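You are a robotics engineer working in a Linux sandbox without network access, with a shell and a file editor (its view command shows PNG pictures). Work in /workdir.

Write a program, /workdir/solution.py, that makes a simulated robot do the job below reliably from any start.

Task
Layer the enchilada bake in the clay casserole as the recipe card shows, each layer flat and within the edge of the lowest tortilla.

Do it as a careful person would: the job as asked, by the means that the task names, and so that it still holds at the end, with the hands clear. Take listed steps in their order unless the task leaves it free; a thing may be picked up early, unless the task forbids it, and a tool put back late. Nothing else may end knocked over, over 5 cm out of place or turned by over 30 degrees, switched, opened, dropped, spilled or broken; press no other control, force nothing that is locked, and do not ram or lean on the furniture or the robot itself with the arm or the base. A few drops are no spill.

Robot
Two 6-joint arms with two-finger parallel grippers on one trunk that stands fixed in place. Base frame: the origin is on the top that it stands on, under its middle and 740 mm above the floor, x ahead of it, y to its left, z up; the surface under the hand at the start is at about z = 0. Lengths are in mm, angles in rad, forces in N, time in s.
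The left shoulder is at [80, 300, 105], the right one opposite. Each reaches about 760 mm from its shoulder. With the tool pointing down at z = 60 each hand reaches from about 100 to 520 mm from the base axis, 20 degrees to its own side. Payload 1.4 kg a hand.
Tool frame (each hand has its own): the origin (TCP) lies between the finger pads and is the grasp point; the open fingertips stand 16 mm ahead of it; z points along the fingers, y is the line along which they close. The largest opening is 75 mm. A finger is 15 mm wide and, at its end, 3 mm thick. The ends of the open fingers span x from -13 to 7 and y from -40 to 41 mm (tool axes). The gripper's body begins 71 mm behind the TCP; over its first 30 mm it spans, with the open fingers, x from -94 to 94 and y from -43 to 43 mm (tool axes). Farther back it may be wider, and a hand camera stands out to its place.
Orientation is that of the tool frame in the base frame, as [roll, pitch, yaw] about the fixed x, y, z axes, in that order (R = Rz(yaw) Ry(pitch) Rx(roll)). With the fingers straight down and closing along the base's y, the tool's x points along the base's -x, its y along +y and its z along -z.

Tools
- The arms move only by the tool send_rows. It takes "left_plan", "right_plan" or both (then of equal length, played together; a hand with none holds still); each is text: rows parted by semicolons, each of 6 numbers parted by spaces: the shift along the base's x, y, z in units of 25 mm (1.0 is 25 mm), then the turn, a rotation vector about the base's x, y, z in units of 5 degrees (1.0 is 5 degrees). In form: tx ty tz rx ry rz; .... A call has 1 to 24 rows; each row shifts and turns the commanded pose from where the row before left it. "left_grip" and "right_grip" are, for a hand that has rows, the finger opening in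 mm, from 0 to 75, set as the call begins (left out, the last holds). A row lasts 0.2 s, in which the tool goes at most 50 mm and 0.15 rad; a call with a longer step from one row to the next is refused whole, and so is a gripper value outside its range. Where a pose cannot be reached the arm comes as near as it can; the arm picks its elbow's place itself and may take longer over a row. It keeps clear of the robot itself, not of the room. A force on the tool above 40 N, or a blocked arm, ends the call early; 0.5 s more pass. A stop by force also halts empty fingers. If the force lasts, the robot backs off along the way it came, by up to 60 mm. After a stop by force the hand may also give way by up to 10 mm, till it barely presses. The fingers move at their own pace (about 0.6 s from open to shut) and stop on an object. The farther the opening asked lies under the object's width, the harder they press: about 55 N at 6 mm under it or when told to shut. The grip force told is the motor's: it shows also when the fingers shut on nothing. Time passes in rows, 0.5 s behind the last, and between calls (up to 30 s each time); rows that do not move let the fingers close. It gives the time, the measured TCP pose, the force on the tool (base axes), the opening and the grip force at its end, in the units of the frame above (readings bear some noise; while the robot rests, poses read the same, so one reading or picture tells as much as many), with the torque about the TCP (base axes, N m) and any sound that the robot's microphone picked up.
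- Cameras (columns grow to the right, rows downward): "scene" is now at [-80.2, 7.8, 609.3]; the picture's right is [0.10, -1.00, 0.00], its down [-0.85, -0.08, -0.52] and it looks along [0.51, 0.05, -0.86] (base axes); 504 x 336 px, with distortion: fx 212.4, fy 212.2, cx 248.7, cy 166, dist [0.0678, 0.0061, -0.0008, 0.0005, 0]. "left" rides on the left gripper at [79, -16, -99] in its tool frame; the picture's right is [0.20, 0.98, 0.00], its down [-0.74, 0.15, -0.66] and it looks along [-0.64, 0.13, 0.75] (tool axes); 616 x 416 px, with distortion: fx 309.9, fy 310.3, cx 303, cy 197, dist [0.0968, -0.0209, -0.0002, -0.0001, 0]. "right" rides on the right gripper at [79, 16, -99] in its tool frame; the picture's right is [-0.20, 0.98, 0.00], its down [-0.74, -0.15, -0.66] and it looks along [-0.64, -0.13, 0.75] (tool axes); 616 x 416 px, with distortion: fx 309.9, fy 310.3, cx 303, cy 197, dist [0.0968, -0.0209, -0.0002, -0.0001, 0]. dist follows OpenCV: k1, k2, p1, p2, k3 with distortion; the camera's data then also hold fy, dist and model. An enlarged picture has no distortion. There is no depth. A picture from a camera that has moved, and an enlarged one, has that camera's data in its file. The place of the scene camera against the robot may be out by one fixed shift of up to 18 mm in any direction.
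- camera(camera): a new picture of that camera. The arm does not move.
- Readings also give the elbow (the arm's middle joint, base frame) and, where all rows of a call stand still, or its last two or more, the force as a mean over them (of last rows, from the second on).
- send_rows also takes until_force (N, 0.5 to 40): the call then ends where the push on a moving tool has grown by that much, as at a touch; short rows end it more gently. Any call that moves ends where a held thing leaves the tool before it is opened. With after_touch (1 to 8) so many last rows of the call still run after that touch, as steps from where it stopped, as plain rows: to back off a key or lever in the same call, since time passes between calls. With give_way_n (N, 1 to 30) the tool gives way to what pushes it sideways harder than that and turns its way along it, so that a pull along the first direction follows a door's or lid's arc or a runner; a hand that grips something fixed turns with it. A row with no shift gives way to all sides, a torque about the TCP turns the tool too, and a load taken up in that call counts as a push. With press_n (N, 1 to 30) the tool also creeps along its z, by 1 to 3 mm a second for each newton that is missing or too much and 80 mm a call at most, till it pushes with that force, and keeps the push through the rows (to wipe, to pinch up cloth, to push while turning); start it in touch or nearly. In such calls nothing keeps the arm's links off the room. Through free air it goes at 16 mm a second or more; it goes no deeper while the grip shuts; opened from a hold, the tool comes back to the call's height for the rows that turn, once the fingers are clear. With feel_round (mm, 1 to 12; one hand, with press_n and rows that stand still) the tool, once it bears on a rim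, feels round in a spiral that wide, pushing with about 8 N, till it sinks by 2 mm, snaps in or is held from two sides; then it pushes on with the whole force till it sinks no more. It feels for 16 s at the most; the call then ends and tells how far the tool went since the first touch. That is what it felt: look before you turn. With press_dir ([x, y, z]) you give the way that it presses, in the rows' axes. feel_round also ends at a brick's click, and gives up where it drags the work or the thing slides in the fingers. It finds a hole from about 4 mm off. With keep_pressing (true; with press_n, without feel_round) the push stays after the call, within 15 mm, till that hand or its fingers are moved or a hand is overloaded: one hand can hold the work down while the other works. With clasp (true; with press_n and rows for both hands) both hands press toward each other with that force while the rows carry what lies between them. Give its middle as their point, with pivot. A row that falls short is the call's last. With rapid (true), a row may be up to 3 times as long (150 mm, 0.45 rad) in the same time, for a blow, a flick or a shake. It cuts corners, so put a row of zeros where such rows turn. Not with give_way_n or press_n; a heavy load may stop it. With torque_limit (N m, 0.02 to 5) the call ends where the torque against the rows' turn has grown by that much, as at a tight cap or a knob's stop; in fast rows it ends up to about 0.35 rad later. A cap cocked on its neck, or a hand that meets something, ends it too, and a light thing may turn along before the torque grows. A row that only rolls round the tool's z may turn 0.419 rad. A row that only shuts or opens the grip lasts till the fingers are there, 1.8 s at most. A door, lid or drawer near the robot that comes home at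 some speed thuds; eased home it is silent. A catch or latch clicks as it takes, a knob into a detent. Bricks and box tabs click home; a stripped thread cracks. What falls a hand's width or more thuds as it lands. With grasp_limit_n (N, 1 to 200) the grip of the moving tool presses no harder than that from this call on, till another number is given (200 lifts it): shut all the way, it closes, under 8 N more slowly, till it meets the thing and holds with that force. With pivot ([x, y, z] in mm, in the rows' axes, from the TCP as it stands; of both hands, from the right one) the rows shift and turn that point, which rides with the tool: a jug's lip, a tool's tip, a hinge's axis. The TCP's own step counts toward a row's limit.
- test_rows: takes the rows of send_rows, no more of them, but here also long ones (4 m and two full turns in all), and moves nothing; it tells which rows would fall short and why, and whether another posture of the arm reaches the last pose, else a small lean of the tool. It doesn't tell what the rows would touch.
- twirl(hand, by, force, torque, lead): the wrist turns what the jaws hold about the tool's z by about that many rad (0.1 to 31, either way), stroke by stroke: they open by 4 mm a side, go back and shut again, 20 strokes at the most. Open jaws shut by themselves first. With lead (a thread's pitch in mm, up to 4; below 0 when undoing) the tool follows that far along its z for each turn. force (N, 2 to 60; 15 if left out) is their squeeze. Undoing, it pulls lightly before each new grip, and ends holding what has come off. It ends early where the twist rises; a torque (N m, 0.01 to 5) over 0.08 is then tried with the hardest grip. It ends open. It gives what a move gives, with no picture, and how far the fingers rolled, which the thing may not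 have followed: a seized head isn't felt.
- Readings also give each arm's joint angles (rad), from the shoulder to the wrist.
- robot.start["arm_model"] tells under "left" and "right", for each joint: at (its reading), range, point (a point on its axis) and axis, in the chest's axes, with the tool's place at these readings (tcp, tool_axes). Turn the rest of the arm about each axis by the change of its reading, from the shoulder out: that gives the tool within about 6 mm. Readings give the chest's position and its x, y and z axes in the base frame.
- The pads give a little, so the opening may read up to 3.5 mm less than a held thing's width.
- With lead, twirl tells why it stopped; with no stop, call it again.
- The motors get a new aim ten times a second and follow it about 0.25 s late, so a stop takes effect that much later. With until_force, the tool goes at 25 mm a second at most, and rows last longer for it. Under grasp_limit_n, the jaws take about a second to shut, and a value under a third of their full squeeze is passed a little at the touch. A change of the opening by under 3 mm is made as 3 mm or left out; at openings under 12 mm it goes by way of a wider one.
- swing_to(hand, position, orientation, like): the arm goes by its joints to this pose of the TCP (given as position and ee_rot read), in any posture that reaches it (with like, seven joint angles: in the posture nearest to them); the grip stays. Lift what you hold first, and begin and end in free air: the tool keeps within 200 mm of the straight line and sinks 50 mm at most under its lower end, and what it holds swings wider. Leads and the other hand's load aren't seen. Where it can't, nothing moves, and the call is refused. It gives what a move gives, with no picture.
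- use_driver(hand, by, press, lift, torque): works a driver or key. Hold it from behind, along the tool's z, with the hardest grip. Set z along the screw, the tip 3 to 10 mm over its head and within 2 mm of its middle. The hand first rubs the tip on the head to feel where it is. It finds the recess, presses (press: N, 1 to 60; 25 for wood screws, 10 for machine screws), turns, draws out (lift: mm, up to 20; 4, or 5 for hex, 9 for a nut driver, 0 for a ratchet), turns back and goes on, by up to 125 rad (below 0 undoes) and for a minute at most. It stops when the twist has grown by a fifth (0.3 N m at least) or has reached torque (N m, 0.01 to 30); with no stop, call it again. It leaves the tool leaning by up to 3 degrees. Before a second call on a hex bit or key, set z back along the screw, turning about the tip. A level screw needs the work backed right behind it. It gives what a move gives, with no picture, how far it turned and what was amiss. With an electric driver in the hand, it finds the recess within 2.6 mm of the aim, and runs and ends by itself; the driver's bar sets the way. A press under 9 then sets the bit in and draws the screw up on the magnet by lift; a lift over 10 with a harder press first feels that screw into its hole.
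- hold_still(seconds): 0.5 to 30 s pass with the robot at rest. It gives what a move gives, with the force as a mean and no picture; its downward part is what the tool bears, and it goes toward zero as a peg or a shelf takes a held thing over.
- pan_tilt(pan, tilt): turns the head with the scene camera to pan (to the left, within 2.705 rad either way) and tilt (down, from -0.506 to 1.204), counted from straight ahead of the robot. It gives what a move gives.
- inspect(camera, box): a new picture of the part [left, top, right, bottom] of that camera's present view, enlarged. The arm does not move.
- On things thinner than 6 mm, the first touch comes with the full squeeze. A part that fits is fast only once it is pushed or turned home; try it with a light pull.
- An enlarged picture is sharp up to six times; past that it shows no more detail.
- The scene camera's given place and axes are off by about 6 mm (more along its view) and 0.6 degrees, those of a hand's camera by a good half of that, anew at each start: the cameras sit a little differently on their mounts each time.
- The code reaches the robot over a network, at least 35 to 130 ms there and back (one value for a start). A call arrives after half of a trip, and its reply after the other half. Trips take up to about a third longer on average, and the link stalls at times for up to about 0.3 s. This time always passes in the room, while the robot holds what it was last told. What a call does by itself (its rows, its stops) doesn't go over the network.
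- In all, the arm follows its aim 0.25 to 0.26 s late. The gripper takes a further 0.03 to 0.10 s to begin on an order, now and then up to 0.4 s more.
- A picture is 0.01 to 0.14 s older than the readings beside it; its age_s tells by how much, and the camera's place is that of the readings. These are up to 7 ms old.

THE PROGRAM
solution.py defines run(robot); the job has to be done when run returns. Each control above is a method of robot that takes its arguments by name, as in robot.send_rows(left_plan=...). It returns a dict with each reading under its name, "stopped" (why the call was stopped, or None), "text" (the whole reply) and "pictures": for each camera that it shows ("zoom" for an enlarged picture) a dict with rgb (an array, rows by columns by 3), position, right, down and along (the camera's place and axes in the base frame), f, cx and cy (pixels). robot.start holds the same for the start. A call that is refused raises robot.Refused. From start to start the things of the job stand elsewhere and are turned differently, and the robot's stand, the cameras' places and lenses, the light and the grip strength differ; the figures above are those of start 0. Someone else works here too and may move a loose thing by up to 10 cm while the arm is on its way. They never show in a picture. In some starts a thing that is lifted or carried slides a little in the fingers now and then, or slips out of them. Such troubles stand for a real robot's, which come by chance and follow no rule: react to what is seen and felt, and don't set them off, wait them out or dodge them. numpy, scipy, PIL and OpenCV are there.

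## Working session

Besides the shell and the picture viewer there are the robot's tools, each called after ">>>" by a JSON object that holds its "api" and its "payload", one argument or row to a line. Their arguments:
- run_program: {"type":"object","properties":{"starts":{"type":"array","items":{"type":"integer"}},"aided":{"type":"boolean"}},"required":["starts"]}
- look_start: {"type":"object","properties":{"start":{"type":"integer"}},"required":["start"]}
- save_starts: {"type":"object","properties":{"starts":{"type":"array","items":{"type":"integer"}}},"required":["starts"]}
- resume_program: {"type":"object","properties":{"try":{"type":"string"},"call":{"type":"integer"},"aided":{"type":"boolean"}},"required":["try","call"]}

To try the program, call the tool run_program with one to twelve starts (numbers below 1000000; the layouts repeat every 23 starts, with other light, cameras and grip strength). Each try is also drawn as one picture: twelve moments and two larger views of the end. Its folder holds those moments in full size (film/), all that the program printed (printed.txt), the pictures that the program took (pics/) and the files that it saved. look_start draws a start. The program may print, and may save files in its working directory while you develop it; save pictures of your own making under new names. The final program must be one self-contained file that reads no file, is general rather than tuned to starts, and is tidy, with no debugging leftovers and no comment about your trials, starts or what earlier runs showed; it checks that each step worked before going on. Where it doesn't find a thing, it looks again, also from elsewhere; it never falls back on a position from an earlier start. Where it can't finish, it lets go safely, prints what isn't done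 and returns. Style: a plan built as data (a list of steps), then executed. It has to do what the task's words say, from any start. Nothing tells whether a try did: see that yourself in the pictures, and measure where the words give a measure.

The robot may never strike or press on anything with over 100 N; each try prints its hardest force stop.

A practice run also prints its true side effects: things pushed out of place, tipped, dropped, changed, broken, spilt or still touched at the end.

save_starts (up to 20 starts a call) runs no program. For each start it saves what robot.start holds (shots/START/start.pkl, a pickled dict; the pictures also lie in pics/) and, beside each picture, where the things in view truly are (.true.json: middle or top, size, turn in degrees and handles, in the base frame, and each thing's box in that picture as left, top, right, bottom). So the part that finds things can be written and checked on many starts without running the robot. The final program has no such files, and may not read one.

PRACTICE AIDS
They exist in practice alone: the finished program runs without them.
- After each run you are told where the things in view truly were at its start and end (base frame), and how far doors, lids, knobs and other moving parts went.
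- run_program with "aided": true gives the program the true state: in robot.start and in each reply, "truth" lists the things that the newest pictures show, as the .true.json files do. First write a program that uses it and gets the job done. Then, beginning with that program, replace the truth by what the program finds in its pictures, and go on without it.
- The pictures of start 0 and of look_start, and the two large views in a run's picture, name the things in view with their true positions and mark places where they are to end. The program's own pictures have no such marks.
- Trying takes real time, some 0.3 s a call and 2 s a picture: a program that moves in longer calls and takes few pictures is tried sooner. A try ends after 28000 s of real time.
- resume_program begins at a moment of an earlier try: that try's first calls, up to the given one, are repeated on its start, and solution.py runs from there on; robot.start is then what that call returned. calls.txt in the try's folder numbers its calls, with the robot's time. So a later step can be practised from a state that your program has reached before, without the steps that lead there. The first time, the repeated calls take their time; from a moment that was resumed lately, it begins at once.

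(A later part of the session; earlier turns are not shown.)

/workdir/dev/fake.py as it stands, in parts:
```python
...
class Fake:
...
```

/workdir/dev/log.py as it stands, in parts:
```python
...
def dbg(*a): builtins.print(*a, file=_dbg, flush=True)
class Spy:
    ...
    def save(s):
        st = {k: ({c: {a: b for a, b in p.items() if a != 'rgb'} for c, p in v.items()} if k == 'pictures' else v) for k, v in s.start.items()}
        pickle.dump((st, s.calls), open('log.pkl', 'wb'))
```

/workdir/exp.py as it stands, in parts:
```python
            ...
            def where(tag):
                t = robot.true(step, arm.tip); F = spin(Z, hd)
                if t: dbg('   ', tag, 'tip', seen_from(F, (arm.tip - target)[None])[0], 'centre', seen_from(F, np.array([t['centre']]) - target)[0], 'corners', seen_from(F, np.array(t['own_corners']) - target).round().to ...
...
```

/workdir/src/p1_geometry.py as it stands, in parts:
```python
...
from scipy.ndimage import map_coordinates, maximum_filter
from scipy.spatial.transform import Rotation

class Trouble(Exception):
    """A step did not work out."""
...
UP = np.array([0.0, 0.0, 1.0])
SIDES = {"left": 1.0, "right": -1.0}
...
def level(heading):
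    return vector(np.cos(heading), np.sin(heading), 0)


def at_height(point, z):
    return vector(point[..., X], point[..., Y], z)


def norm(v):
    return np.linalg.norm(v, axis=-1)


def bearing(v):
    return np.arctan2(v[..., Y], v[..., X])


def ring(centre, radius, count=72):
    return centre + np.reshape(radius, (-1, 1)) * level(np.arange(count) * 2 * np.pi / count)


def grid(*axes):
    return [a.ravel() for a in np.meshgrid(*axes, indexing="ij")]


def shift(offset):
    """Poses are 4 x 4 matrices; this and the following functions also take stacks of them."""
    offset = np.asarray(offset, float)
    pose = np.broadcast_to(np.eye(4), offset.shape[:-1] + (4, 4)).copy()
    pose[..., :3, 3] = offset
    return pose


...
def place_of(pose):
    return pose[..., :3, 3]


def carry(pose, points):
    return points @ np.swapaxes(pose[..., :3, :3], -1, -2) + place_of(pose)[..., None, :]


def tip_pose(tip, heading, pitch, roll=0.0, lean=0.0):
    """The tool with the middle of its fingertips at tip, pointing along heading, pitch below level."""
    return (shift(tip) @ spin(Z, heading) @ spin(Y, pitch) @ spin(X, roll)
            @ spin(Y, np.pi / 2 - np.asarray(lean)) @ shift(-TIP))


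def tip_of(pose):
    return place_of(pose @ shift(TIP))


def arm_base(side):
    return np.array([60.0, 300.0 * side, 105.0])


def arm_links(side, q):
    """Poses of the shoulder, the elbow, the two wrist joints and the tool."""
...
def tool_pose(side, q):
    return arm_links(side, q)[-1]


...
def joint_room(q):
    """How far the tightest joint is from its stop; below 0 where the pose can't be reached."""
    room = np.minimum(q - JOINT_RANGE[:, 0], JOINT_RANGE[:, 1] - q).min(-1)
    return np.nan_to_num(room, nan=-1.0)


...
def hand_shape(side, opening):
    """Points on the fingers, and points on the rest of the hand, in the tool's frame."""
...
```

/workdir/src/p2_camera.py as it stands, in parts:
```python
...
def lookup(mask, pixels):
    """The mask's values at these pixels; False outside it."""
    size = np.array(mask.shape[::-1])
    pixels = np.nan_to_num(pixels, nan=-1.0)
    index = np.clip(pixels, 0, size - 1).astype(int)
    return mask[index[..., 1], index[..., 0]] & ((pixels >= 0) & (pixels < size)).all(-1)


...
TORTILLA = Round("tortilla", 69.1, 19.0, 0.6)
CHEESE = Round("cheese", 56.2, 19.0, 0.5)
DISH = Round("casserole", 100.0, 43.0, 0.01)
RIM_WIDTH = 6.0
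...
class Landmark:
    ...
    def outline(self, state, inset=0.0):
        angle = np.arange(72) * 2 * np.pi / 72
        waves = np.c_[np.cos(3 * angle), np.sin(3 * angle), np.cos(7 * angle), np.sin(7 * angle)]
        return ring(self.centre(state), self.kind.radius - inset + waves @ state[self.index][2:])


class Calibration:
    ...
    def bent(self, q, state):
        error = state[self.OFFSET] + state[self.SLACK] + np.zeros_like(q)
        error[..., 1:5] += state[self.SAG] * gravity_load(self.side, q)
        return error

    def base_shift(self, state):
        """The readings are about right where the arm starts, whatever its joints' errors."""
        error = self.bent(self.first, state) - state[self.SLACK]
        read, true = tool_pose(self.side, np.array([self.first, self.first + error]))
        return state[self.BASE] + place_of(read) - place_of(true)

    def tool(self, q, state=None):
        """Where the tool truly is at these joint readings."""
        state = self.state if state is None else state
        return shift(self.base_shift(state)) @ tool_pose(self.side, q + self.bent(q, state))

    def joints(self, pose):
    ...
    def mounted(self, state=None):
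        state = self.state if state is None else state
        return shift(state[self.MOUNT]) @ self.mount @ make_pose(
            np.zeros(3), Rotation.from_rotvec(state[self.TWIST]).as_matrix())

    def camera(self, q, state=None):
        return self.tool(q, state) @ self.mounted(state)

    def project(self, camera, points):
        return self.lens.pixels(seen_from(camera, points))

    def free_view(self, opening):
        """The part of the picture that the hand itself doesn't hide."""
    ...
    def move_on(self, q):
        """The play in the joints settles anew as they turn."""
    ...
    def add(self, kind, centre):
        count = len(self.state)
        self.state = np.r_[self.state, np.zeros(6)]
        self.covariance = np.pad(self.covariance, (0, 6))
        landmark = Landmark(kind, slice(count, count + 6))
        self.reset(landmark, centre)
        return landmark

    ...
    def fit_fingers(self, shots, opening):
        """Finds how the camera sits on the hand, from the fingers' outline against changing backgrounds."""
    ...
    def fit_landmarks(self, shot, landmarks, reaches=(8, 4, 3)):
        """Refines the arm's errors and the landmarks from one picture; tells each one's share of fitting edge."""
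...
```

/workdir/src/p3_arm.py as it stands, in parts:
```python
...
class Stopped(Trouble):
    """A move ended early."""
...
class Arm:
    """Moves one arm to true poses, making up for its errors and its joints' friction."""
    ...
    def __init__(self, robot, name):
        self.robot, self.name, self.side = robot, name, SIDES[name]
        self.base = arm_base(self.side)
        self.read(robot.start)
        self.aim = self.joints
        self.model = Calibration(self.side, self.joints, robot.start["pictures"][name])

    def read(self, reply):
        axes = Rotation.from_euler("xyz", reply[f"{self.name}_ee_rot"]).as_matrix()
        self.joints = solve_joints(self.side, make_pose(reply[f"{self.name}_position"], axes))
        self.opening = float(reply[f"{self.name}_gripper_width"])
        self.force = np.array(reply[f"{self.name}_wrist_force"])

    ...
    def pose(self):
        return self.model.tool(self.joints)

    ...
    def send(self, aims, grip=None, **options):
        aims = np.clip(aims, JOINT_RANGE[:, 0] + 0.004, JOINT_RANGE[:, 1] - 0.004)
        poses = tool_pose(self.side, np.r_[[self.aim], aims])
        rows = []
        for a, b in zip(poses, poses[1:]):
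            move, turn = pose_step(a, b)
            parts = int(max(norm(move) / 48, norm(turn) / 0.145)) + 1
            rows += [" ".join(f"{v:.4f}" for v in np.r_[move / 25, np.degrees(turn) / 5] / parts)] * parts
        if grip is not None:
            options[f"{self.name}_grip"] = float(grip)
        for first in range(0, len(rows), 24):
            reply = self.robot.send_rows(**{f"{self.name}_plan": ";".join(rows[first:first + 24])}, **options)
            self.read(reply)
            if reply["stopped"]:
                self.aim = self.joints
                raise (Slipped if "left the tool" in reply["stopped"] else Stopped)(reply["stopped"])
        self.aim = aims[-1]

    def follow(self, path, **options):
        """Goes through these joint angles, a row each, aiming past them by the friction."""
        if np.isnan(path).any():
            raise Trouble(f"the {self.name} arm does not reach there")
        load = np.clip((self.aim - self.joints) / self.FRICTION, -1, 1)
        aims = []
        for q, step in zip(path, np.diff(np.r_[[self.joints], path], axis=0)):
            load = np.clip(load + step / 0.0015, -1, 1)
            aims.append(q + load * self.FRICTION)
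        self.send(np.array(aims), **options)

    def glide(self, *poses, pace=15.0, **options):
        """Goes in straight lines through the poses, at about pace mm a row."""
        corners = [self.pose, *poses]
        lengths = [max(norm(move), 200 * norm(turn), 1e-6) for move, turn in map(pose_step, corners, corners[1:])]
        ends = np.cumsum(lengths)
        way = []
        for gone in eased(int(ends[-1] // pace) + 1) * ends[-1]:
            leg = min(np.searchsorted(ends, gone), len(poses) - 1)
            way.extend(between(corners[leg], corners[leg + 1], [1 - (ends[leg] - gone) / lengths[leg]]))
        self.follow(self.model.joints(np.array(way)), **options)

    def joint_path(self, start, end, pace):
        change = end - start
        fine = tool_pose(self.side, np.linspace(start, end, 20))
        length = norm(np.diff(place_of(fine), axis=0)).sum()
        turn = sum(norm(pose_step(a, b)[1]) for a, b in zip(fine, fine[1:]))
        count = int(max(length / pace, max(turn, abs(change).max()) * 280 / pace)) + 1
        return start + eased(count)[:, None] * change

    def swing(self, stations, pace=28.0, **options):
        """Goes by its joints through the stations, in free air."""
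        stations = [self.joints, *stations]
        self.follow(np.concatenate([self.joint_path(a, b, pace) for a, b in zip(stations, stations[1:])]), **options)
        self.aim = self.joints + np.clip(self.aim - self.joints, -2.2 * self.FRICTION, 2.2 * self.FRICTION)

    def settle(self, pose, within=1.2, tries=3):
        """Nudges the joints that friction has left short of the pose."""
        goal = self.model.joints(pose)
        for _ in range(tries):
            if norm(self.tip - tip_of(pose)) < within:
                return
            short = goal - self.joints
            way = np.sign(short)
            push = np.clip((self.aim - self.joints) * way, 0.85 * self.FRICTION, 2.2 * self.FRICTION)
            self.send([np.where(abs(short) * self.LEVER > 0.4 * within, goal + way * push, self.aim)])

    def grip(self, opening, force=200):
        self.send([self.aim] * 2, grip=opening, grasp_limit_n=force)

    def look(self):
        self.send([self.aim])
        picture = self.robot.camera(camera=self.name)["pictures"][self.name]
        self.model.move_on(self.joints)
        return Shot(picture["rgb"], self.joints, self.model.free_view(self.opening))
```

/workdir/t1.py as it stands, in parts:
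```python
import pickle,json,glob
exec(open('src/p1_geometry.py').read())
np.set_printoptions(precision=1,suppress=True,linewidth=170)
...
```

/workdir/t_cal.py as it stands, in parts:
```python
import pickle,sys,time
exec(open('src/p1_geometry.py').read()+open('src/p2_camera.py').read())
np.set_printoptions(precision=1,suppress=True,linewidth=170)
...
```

View /workdir/tmp/a.png

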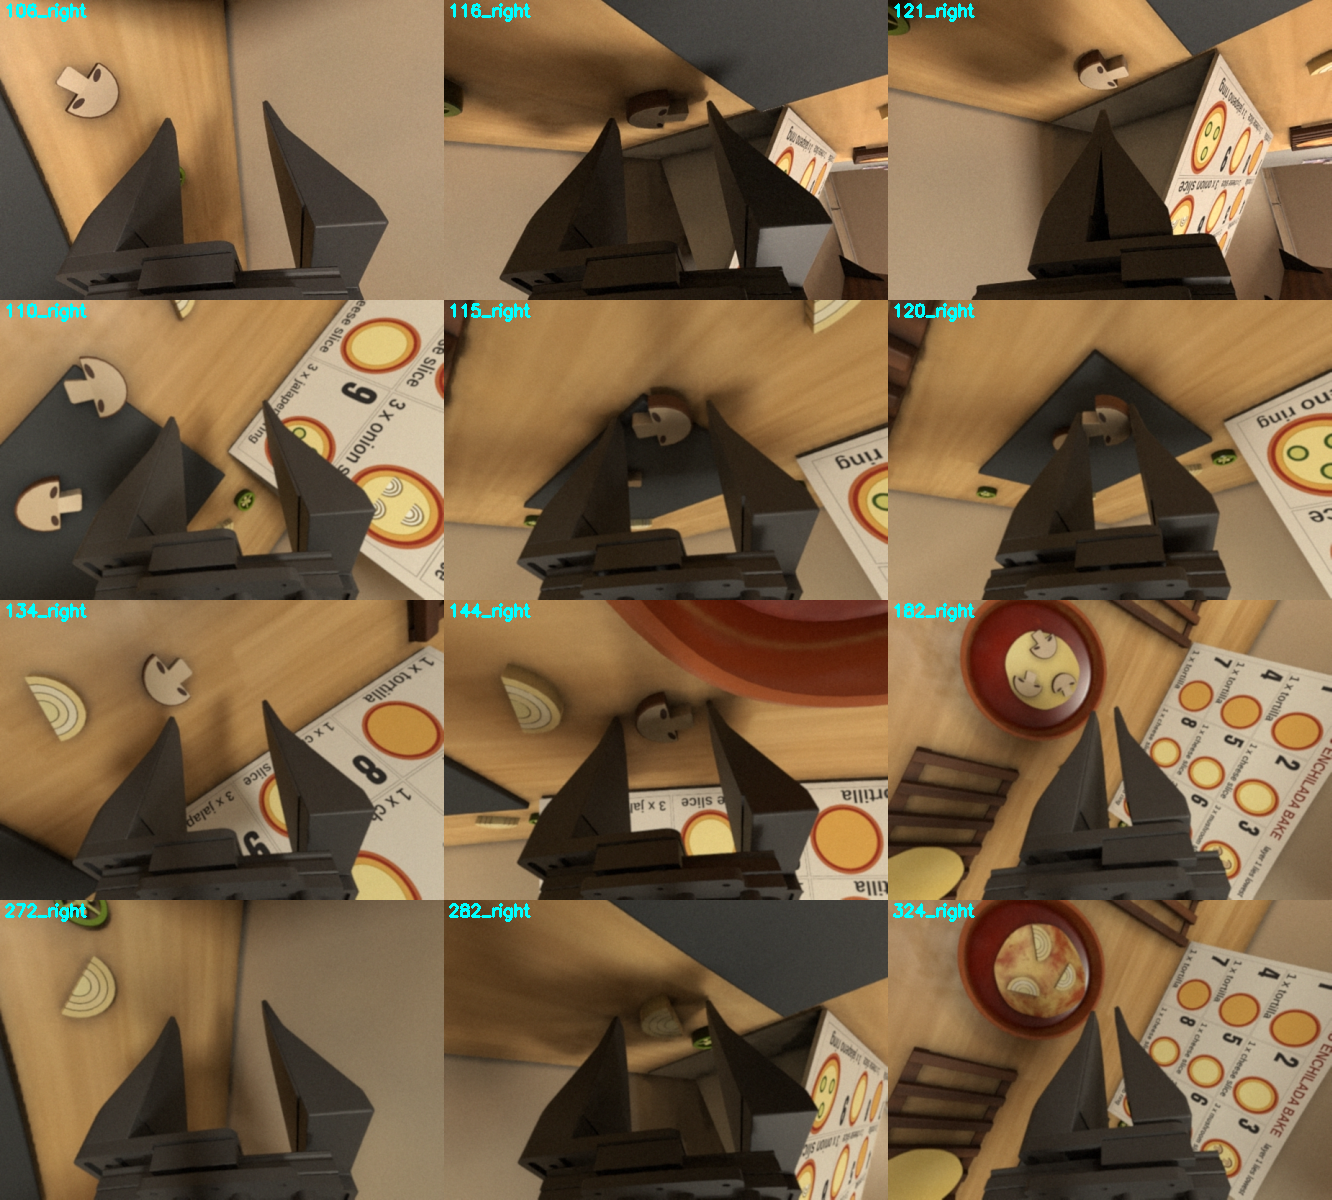

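```bash
cd /workdir; python3 - <<'E'
import re
s=open('src/p1_geometry.py').read()
s=s.replace("from scipy.spatial.transform import Rotation","from scipy.sparse.csgraph import dijkstra\nfrom scipy.spatial.transform import Rotation")
s=s.replace('''def grid(*axes):''','''def from_segment(points, a, b):
    """Distances of points from the straight piece between a and b."""
    a, along = a[..., None, :], (b - a)[..., None, :]
    part = np.clip(((points - a) * along).sum(-1) / (along**2).sum(-1), 0, 1)
    return norm(points - a - part[..., None] * along)


def grid(*axes):''')
s+='''

HOUSING_RADII = np.array([50.0, 45.0, 35.0, 42.0, 40.0, 38.0])


def housings(links):
    """Middles of the balls that cover the elbow, the forearm and the wrist."""
    return np.concatenate([carry(links[1], np.array([[0, 0, 0], [0, 0, 60], [120, 0, 60]])),
                           carry(links[2], np.array([[0, 0, 0], [74, 0, 0], [74, 0, 55]]))], -2)


def self_clearance(side, q, opening):
    """How far the hand keeps from its own arm's foot and upper arm."""
    links = arm_links(side, q)
    hand = carry(links[-1], np.concatenate(hand_shape(side, opening)))
    foot, wing = at_height(arm_base(side), 0), np.array([0, 80, 0])
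    return np.min([from_segment(hand, foot, arm_base(side)) - 70, from_segment(hand, foot - wing, foot + wing) - 55,
                   from_segment(hand, place_of(links[0]), place_of(links[1])) - 35], (0, -1))
'''
open('src/p1_geometry.py','w').write(s)

s=open('src/p2_camera.py').read()
s=s.replace('''    def tool(self, q, state=None):
        """Where the tool truly is at these joint readings."""
        state = self.state if state is None else state
        return shift(self.base_shift(state)) @ tool_pose(self.side, q + self.bent(q, state))
''','''    def links(self, q, state=None):
        """Where the arm's links truly are at these joint readings."""
        state = self.state if state is None else state
        return shift(self.base_shift(state)) @ np.array(arm_links(self.side, q + self.bent(q, state)))

    def tool(self, q, state=None):
        return self.links(q, state)[-1]
''')
open('src/p2_camera.py','w').write(s)

s=open('src/p3_arm.py').read()
s=s.replace('''        self.aim = self.joints
        self.model =''','''        self.aim = self.joints
        self.lags = np.array([-self.FRICTION, self.FRICTION])
        self.model =''')
s=s.replace('''                raise (Slipped if "left the tool" in reply["stopped"] else Stopped)(reply["stopped"])
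''','''                raise (Slipped if "left the tool" in reply["stopped"] else Stopped)(reply["stopped"])
            if "out of reach" in reply["text"]:
                self.aim = self.joints
                raise Stopped(f"the {self.name} arm fell short")
''')
a=s.index("    def follow("); b=s.index("    def glide(")
s=s[:a]+'''    def friction(self):
        """The joints' mean lag behind their aims, and what friction adds to it either way."""
        return self.lags.mean(0), np.maximum((self.lags[1] - self.lags[0]) / 2, self.FRICTION / 2)

    def follow(self, path, **options):
        """Goes through these joint angles, a row each, aiming past them by the friction."""
        if np.isnan(path).any():
            raise Trouble(f"the {self.name} arm does not reach there")
        mean, friction = self.friction()
        load = np.clip((self.aim - self.joints - mean) / friction, -1, 1)
        aims = []
        for q, step in zip(path, np.diff(np.r_[[self.joints], path], axis=0)):
            load = np.clip(load + step / 0.0015, -1, 1)
            aims.append(q + mean + load * friction)
        self.send(np.array(aims), **options)

'''+s[b:]
a=s.index("    def swing("); b=s.index("    def grip(")
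s=s[:a]+'''    def swing(self, stations, pace=28.0, **options):
        """Goes by its joints through the stations, in free air, and learns how far they lag."""
        stations = [self.joints, *stations]
        self.follow(np.concatenate([self.joint_path(a, b, pace) for a, b in zip(stations, stations[1:])]), **options)
        moved = np.outer([-1, 1], stations[-1] - stations[-2]) > 0.08
        self.lags += 0.25 * moved * np.clip(self.aim - self.joints - self.lags, -0.012, 0.012)

    def settle(self, pose, within=1.5, tries=3):
        """Nudges the joints that friction has left short of the pose."""
        goal = self.model.joints(pose)
        mean, friction = self.friction()
        for _ in range(tries):
            if norm(self.tip - tip_of(pose)) < within:
                return
            short = goal - self.joints
            way = np.sign(short)
            push = np.clip((self.aim - self.joints - mean) * way, 0.9 * friction, 2.2 * friction)
            self.send([np.where(abs(short) * self.LEVER > 0.45 * within, goal + mean + way * push, self.aim)] * 2)

'''+s[b:]
open('src/p3_arm.py','w').write(s)
E
cat > src/p5_room.py <<'E'


# ------------------------------------------------------------------------------------ planning

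CARD_WIDTH, CARD_HEIGHT, CARD_LEAN = 420.0, 265.0, np.radians(20)
DISH_FLOOR, DISH_FLOOR_RADIUS = 7.0, 85.0
LOW_THINGS = 21.0


@dataclass
class Room:
    """What the arms have to keep clear of: the casserole, the card, the walls and each other."""
    arms: list
    dish: np.ndarray = None
    card: np.ndarray = None
    back_wall: float = np.inf
    right_wall: float = -np.inf

    def distance(self, points):
        """How far each point is from the nearest tall thing, below 0 inside it."""
        gaps = [self.back_wall - points[..., X], points[..., Y] - self.right_wall]
        if self.dish is not None:
            out = norm(points[..., :2] - self.dish[:2])
            inner = np.interp(points[..., Z], [DISH_FLOOR, DISH.height], [DISH_FLOOR_RADIUS, DISH.radius - RIM_WIDTH])
            gaps.append(np.max([inner - out, out - DISH.radius, points[..., Z] - DISH.height], 0))
        if self.card is not None:
            local = (points - place_of(self.card)) @ self.card[:3, :3]
            before = local[..., Z] * np.sin(CARD_LEAN) - local[..., X] * np.cos(CARD_LEAN)
            gaps.append(np.max([before, abs(local[..., Y]) - CARD_WIDTH / 2, local[..., Z] - CARD_HEIGHT], 0))
        return np.min(gaps, 0)

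    def clearance(self, arm, q, opening, low=False, load=None):
        """How much room the arm has at each set of joint readings, in mm; below 0 where it can't go.

        With low, the fingers may be down among the low things. load holds points of what hangs
        from the fingertips.
        """
        result = np.full(q.shape[:-1], -np.inf)
        within = joint_room(q) > 0
        q = q[within]
        links = arm.model.links(q)
        fingers, body = (carry(links[-1], points) for points in hand_shape(arm.side, opening))
        if load is not None:
            body = np.concatenate([body, tip_of(links[-1])[:, None] + load], 1)
        hand, balls = np.concatenate([fingers, body], 1), housings(links)
        gaps = [self.distance(hand).min(1), (self.distance(balls) - HOUSING_RADII).min(1),
                (body if low else hand)[..., Z].min(1) - LOW_THINGS,
                self_clearance(arm.side, q, opening), 250 * joint_room(q)]
        for other in self.arms:
            if other is not arm:
                spine = place_of(np.array(arm_links(other.side, other.joints)))
                gaps += [from_segment(np.concatenate([body, balls], 1), a, b).min(1) - girth
                         for a, b, girth in zip(spine, spine[1:], (90, 110, 120, 160))]
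        result[within] = np.min(gaps, 0)
        return result

    def pose_clearance(self, arm, poses, opening, low=False, load=None):
        return self.clearance(arm, arm.model.joints(poses), opening, low, load)


def raised(poses, height):
    return shift(UP * height) @ poses


def stance(arm, heading, reach, height, pitch):
    """Joint angles that hold the fingertips straight out from the shoulder."""
    return arm.model.joints(tip_pose(at_height(arm.base + np.asarray(reach)[..., None] * level(heading), height),
                                     heading, np.radians(pitch)))


def route(arm, room, goal, opening, load=None):
    """Stations on a short and clear way to these joint angles."""
    ends = np.array([arm.joints, goal])
    wanted = min(18, room.clearance(arm, ends, opening, load=load).min() - 2)
    if room.clearance(arm, np.linspace(*ends, 24), opening, load=load).min() >= wanted:
        return [goal]
    heading, posture, roll = grid(-arm.side * np.linspace(*ends[:, 0], 3), range(3), [*ends[:, 5], 0])
    hubs = stance(arm, heading, *np.array([[260, 205, 68], [340, 185, 72], [210, 150, 82]])[posture].T)
    hubs[:, 5] = roll
    above = [arm.model.joints(raised(arm.model.tool(ends), height)) for height in (30, 75)]
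    stations = np.concatenate([*above, hubs])
    stations = np.r_[ends, stations[room.clearance(arm, stations, opening, load=load) >= wanted]]
    a, b = np.triu_indices(len(stations), 1)
    clear = room.clearance(arm, np.linspace(stations[a], stations[b], 14), opening, load=load).min(0)
    costs = np.zeros((len(stations),) * 2)
    costs[a, b] = np.where(clear >= min(wanted, 6),
                           0.5 + norm(stations[a] - stations[b]) + 0.2 * np.maximum(wanted - clear, 0), 0)
    onward = dijkstra(costs, directed=False, indices=1, return_predecessors=True)[1]
    if onward[0] < 0:
        raise Trouble(f"the {arm.name} arm has no clear way")
    way = [onward[0]]
    while way[-1] != 1:
        way.append(onward[way[-1]])
    return list(stations[way])


def viewpoint(arm, room, points, distance, opening, unlike=()):
    """Joint angles from which the hand camera has a steep, open view of the points, unlike some earlier ones."""
    centre = points.mean(0)
    width, height = arm.model.lens.size
    turn, pitch, roll, column, far = grid(np.radians([-70, -35, 0, 35, 70]), np.radians(np.arange(45, 110, 9)),
                                          np.radians(np.arange(-108, 109, 24)), [0.2, 0.35, 0.5, 0.65, 0.8], [1, 1.3])
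    tools = tip_pose(np.zeros(3), bearing(centre - arm.base) + turn, pitch, roll)
    cameras = tools @ arm.model.mounted()
    spots = np.c_[column * width, (0.2 + 0.4 * abs(column - 0.5)) * height]
    rays = np.einsum("nij,nj->ni", cameras[:, :3, :3], arm.model.lens.rays(spots))
    eyes = centre - (far * distance)[:, None] * rays
    poses = shift(eyes - place_of(cameras)) @ tools
    joints = arm.model.joints(poses)
    usable = room.clearance(arm, joints, opening) > 22
    usable &= room.distance(np.linspace(centre + 8 * UP, eyes, 10)).min(0) > 0
    if not usable.any():
        raise Trouble(f"the {arm.name} camera can't get a view")
    shown = lookup(arm.model.free_view(opening), arm.model.project(poses[usable] @ arm.model.mounted(), points))
    joints = joints[usable]
    score = 2 * shown.mean(-1) - 2 * rays[usable, Z] - 0.4 * far[usable] - 0.12 * norm(joints - arm.joints)
    for earlier in unlike:
        score += 0.6 * np.minimum(norm(joints - earlier), 1.0)
    return joints[score.argmax()]


def resting(arm, room):
    """Joint angles at which the arm is drawn in and turned out of the other one's way."""
    options = stance(arm, arm.side * np.radians(np.arange(45, -20, -5)), 215, 160, 76)
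    return options[np.minimum(room.clearance(arm, options, arm.opening), 22).argmax()]
E
cat > dev/aid.py <<'E'
KIND = {'tort': TORTILLA, 'chee': CHEESE, 'cass': DISH}
def true_room(room, things):
    dish = room.dish = np.array([t for t in things if 'cass' in t['name']][0]['centre'])
    dx, dy = (-90, -350) if dish[1] < -100 else (0, -100) if dish[1] < 80 else (0, 0)
    room.card = shift([543 + dx, 126 + dy, 0]); room.right_wall = -475 + dy; room.back_wall = 750 + dx
def go(arm, room, pose, opening, load=None, pace=30, **kw):
    arm.swing(route(arm, room, arm.model.joints(pose) if pose.ndim == 2 else pose, opening, load), pace, **kw)
def refit(arm, shot, reaches=(10, 5, 3)):
    m = arm.model; cam = m.camera(shot.joints); before = arm.tip
    vis = [l for l in arm.marks if lookup(shot.free, m.project(cam, l.outline(m.state))).sum() > 15 and norm(l.centre(m.state) - place_of(cam)) < 480]
    if vis: m.fit_landmarks(shot, vis, reaches)
    dbg('   fit', arm.name, [(l.kind.name[:3], round(float(l.support), 2)) for l in vis], 'jump', arm.tip - before)
def survey(robot):
    arms = {h: Arm(robot, h) for h in SIDES}; room = Room(list(arms.values())); things = list(robot.start['truth']); shots = {}
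    for h, arm in arms.items():
        shots[h] = []; robot.tag = 'survey'
        for roll in (0, 55, 110, -55, -110):
            q = stance(arm, 0., 225, 195, 72); q[5] = np.radians(roll)
            arm.swing([q], 36); shots[h].append(arm.look())
            things += [t for t in robot.truth if not any(o['name'] == t['name'] and norm(np.array(o['centre']) - t['centre']) < 8 for o in things)]
    for h, arm in arms.items():
        m = arm.model; m.fit_fingers(shots[h], 75.); arm.marks = []
        for t in things:
            for n, k in KIND.items():
                if n in t['name']:
                    l = m.add(k, np.array(t['centre'])); arm.marks.append(l); i = l.index.start; m.covariance[i, i] = m.covariance[i + 1, i + 1] = .5
        for k, sh in enumerate(shots[h] * 2):
            sh.free = m.free_view(75.); m.move_on(sh.joints); refit(arm, sh, (30, 16, 8, 4, 3) if k < 3 else (10, 5, 3))
        dbg(h, m.state[:19] * np.r_[[100] * 10, [1] * 6, [100] * 3])
    true_room(room, things)
    return arms, room, things
E
cat > exp3.py <<'E'
def body(robot):
    arms, room, things = survey(robot)
    for arm in arms.values(): go(arm, room, resting(arm, room), 75)
    for h, name in (('left', 'tort'), ('right', 'chee')):
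        arm = arms[h]; robot.tag = name; kind = KIND[name]
        for t in [t for t in things if name in t['name']]:
            seen = []
            for k in range(2):
                go(arm, room, viewpoint(arm, room, ring(np.array(t['centre']), kind.radius + 35, 24), 250, 26, seen), 75, pace=36, grip=26); seen.append(arm.joints); refit(arm, arm.look())
        go(arm, room, resting(arm, room), 26)
    robot.tag = 'scan'
    for az in (55, 25, -5, -35, -65):
        p = at_height(arm.base + 470 * level(np.radians(az)), 10)
        if room.distance(p) < -60: continue
        try: go(arm, room, viewpoint(arm, room, ring(p, 130, 16), 280, 75), 75, pace=36, grip=75); refit(arm, arm.look())
        except Trouble as e: dbg(e)
    for t in [t for t in things if t['name'][:4] in ('mush', 'onio', 'jala')][::2]:
        robot.tag = 'close'; c = np.array(t['centre'])
        try:
            go(arm, room, viewpoint(arm, room, ring(c, 45, 12), 190, 56), 75, pace=36, grip=56); refit(arm, arm.look())
            hd, pitch = grid(np.radians(np.arange(0, 360, 10)), np.radians(np.arange(46, 90, 4))); P = raised(tip_pose(c, hd, pitch), 55)
            cost = abs(pitch - 1.3) * 2 - np.minimum(room.pose_clearance(arm, P, 56), 25) / 10 + .2 * abs(np.sin((hd - bearing(c - arm.base)) / 2))
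            robot.tag = 'pre'; go(arm, room, P[cost.argmin()], 56, pace=36); refit(arm, arm.look())
        except Trouble as e: dbg(e)
E
cat > dev/tail.py <<'E'
def run(robot):
    robot = Spy(robot)
    try: body(robot)
    except Exception:
        import traceback; dbg(traceback.format_exc())
    dbg('end', robot.time); robot.save()
E
cat > mk.sh <<'E'
#!/bin/bash
cat src/p*.py dev/log.py dev/aid.py ${1:-exp.py} dev/tail.py > solution.py
E
cat > dry.sh <<'E'
#!/bin/bash
mkdir -p /workdir/tmp/f; cd /workdir/tmp/f; python3 -c "import sys; sys.path.insert(0,'/workdir/dev'); from fake import Fake; exec(open('/workdir/solution.py').read()); run(Fake($1))"; grep -v "fit" dbg.txt | cut -c1-170
E
chmod +x dry.sh; sed -i "s/if r\['stopped'\] or 'short' in r\['text'\] or 'reach' in r\['text'\]: dbg('   !!', len(s.calls), r\['stopped'\], \[l for l in r\['text'\].split('\\\\n') if 'short' in l or 'reach' in l\])/w = [l for l in r['text'].split('\\\\n') if 'short' in l or 'reach' in l or 'leant' in l or 'sound' in l or 'heard' in l]\n            if r['stopped'] or w: dbg('   !!', len(s.calls), r['stopped'], w)/" dev/log.py; ./mk.sh exp3.py; for n in 0 3 10; do time ./dry.sh $n; done
```

```text
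left [ 0.  -2.1  0.   0.   0.   0.   1.9  2.4 15.  10.   0.   0.   0.   0.   0.   0.   0.   0.   0. ]
right [ 0.  -2.1  0.   0.   0.   0.   1.9  2.4 15.  10.   0.   0.   0.   0.   0.   0.   0.   0.   0. ]
end 157.5999999999994
left [ 0.  -2.1  0.   0.   0.   0.   1.9  2.4 15.  10.   0.   0.   0.   0.   0.   0.   0.   0.   0. ]
right [ 0.  -2.1  0.   0.   0.   0.   1.9  2.4 15.  10.   0.   0.   0.   0.   0.   0.   0.   0.   0. ]
the right camera can't get a view
end 176.19999999999862
left [ 0.  -2.1  0.   0.   0.   0.   1.9  2.4 15.  10.   0.   0.   0.   0.   0.   0.   0.   0.   0. ]
right [ 0.  -2.1  0.   0.   0.   0.   1.9  2.4 15.  10.   0.   0.   0.   0.   0.   0.   0.   0.   0. ]
end 161.99999999999923
real	0m13.417s
user	0m20.866s
sys	0m0.528s

real	0m12.032s
user	0m18.451s
sys	0m0.398s

real	0m12.156s
user	0m17.998s
sys	0m0.374s
```

```bash
cd /workdir && ls && wc -l src/*.py dev/*.py exp3.py && cat exp3.py && cat dev/aid.py
```

```text
an1.py
an10.py
an11.py
an12.py
an13.py
an14.py
an2.py
an3.py
an4.py
an5.py
an6.py
an7.py
an8.py
an9.py
dbg.txt
dev
dry.sh
exp.py
exp2.py
exp3.py
kin.py
mk.sh
mont.py
pics
runs
shots
solution.py
src
start0
t1.py
t_cal.py
tmp
  201 src/p1_geometry.py
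  263 src/p2_camera.py
  141 src/p3_arm.py
   90 src/p4_vision.py
  125 src/p5_room.py
   88 src/p6_skills.py
   31 dev/aid.py
   20 dev/cam0.py
   22 dev/fake.py
   25 dev/lg.py
  109 dev/lib0.py
   33 dev/log.py
    6 dev/tail.py
   24 exp3.py
 1178 total
def body(robot):
    arms, room, things = survey(robot)
    for arm in arms.values(): go(arm, room, resting(arm, room), 75)
    for h, name in (('left', 'tort'), ('right', 'chee')):
        arm = arms[h]; robot.tag = name; kind = KIND[name]
        for t in [t for t in things if name in t['name']]:
            seen = []
            for k in range(2):
                go(arm, room, viewpoint(arm, room, ring(np.array(t['centre']), kind.radius + 35, 24), 250, 26, seen), 75, pace=36, grip=26); seen.append(arm.joints); refit(arm, arm.look())
        go(arm, room, resting(arm, room), 26)
    robot.tag = 'scan'
    for az in (55, 25, -5, -35, -65):
        p = at_height(arm.base + 470 * level(np.radians(az)), 10)
        if room.distance(p) < -60: continue
        try: go(arm, room, viewpoint(arm, room, ring(p, 130, 16), 280, 75), 75, pace=36, grip=75); refit(arm, arm.look())
        except Trouble as e: dbg(e)
    for t in [t for t in things if t['name'][:4] in ('mush', 'onio', 'jala')][::2]:
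        robot.tag = 'close'; c = np.array(t['centre'])
        try:
            go(arm, room, viewpoint(arm, room, ring(c, 45, 12), 190, 56), 75, pace=36, grip=56); refit(arm, arm.look())
            hd, pitch = grid(np.radians(np.arange(0, 360, 10)), np.radians(np.arange(46, 90, 4))); P = raised(tip_pose(c, hd, pitch), 55)
            cost = abs(pitch - 1.3) * 2 - np.minimum(room.pose_clearance(arm, P, 56), 25) / 10 + .2 * abs(np.sin((hd - bearing(c - arm.base)) / 2))
            robot.tag = 'pre'; go(arm, room, P[cost.argmin()], 56, pace=36); refit(arm, arm.look())
        except Trouble as e: dbg(e)
KIND = {'tort': TORTILLA, 'chee': CHEESE, 'cass': DISH}
def true_room(room, things):
    dish = room.dish = np.array([t for t in things if 'cass' in t['name']][0]['centre'])
    dx, dy = (-90, -350) if dish[1] < -100 else (0, -100) if dish[1] < 80 else (0, 0)
    room.card = shift([543 + dx, 126 + dy, 0]); room.right_wall = -475 + dy; room.back_wall = 750 + dx
def go(arm, room, pose, opening, load=None, pace=30, **kw):
    arm.swing(route(arm, room, arm.model.joints(pose) if pose.ndim == 2 else pose, opening, load), pace, **kw)
def refit(arm, shot, reaches=(10, 5, 3)):
    m = arm.model; cam = m.camera(shot.joints); before = arm.tip
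    vis = [l for l in arm.marks if lookup(shot.free, m.project(cam, l.outline(m.state))).sum() > 15 and norm(l.centre(m.state) - place_of(cam)) < 480]
    if vis: m.fit_landmarks(shot, vis, reaches)
    dbg('   fit', arm.name, [(l.kind.name[:3], round(float(l.support), 2)) for l in vis], 'jump', arm.tip - before)
def survey(robot):
    arms = {h: Arm(robot, h) for h in SIDES}; room = Room(list(arms.values())); things = list(robot.start['truth']); shots = {}
    for h, arm in arms.items():
        shots[h] = []; robot.tag = 'survey'
        for roll in (0, 55, 110, -55, -110):
            q = stance(arm, 0., 225, 195, 72); q[5] = np.radians(roll)
            arm.swing([q], 36); shots[h].append(arm.look())
            things += [t for t in robot.truth if not any(o['name'] == t['name'] and norm(np.array(o['centre']) - t['centre']) < 8 for o in things)]
    for h, arm in arms.items():
        m = arm.model; m.fit_fingers(shots[h], 75.); arm.marks = []
        for t in things:
            for n, k in KIND.items():
                if n in t['name']:
                    l = m.add(k, np.array(t['centre'])); arm.marks.append(l); i = l.index.start; m.covariance[i, i] = m.covariance[i + 1, i + 1] = .5
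        for k, sh in enumerate(shots[h] * 2):
            sh.free = m.free_view(75.); m.move_on(sh.joints); refit(arm, sh, (30, 16, 8, 4, 3) if k < 3 else (10, 5, 3))
        dbg(h, m.state[:19] * np.r_[[100] * 10, [1] * 6, [100] * 3])
    true_room(room, things)
    return arms, room, things
```

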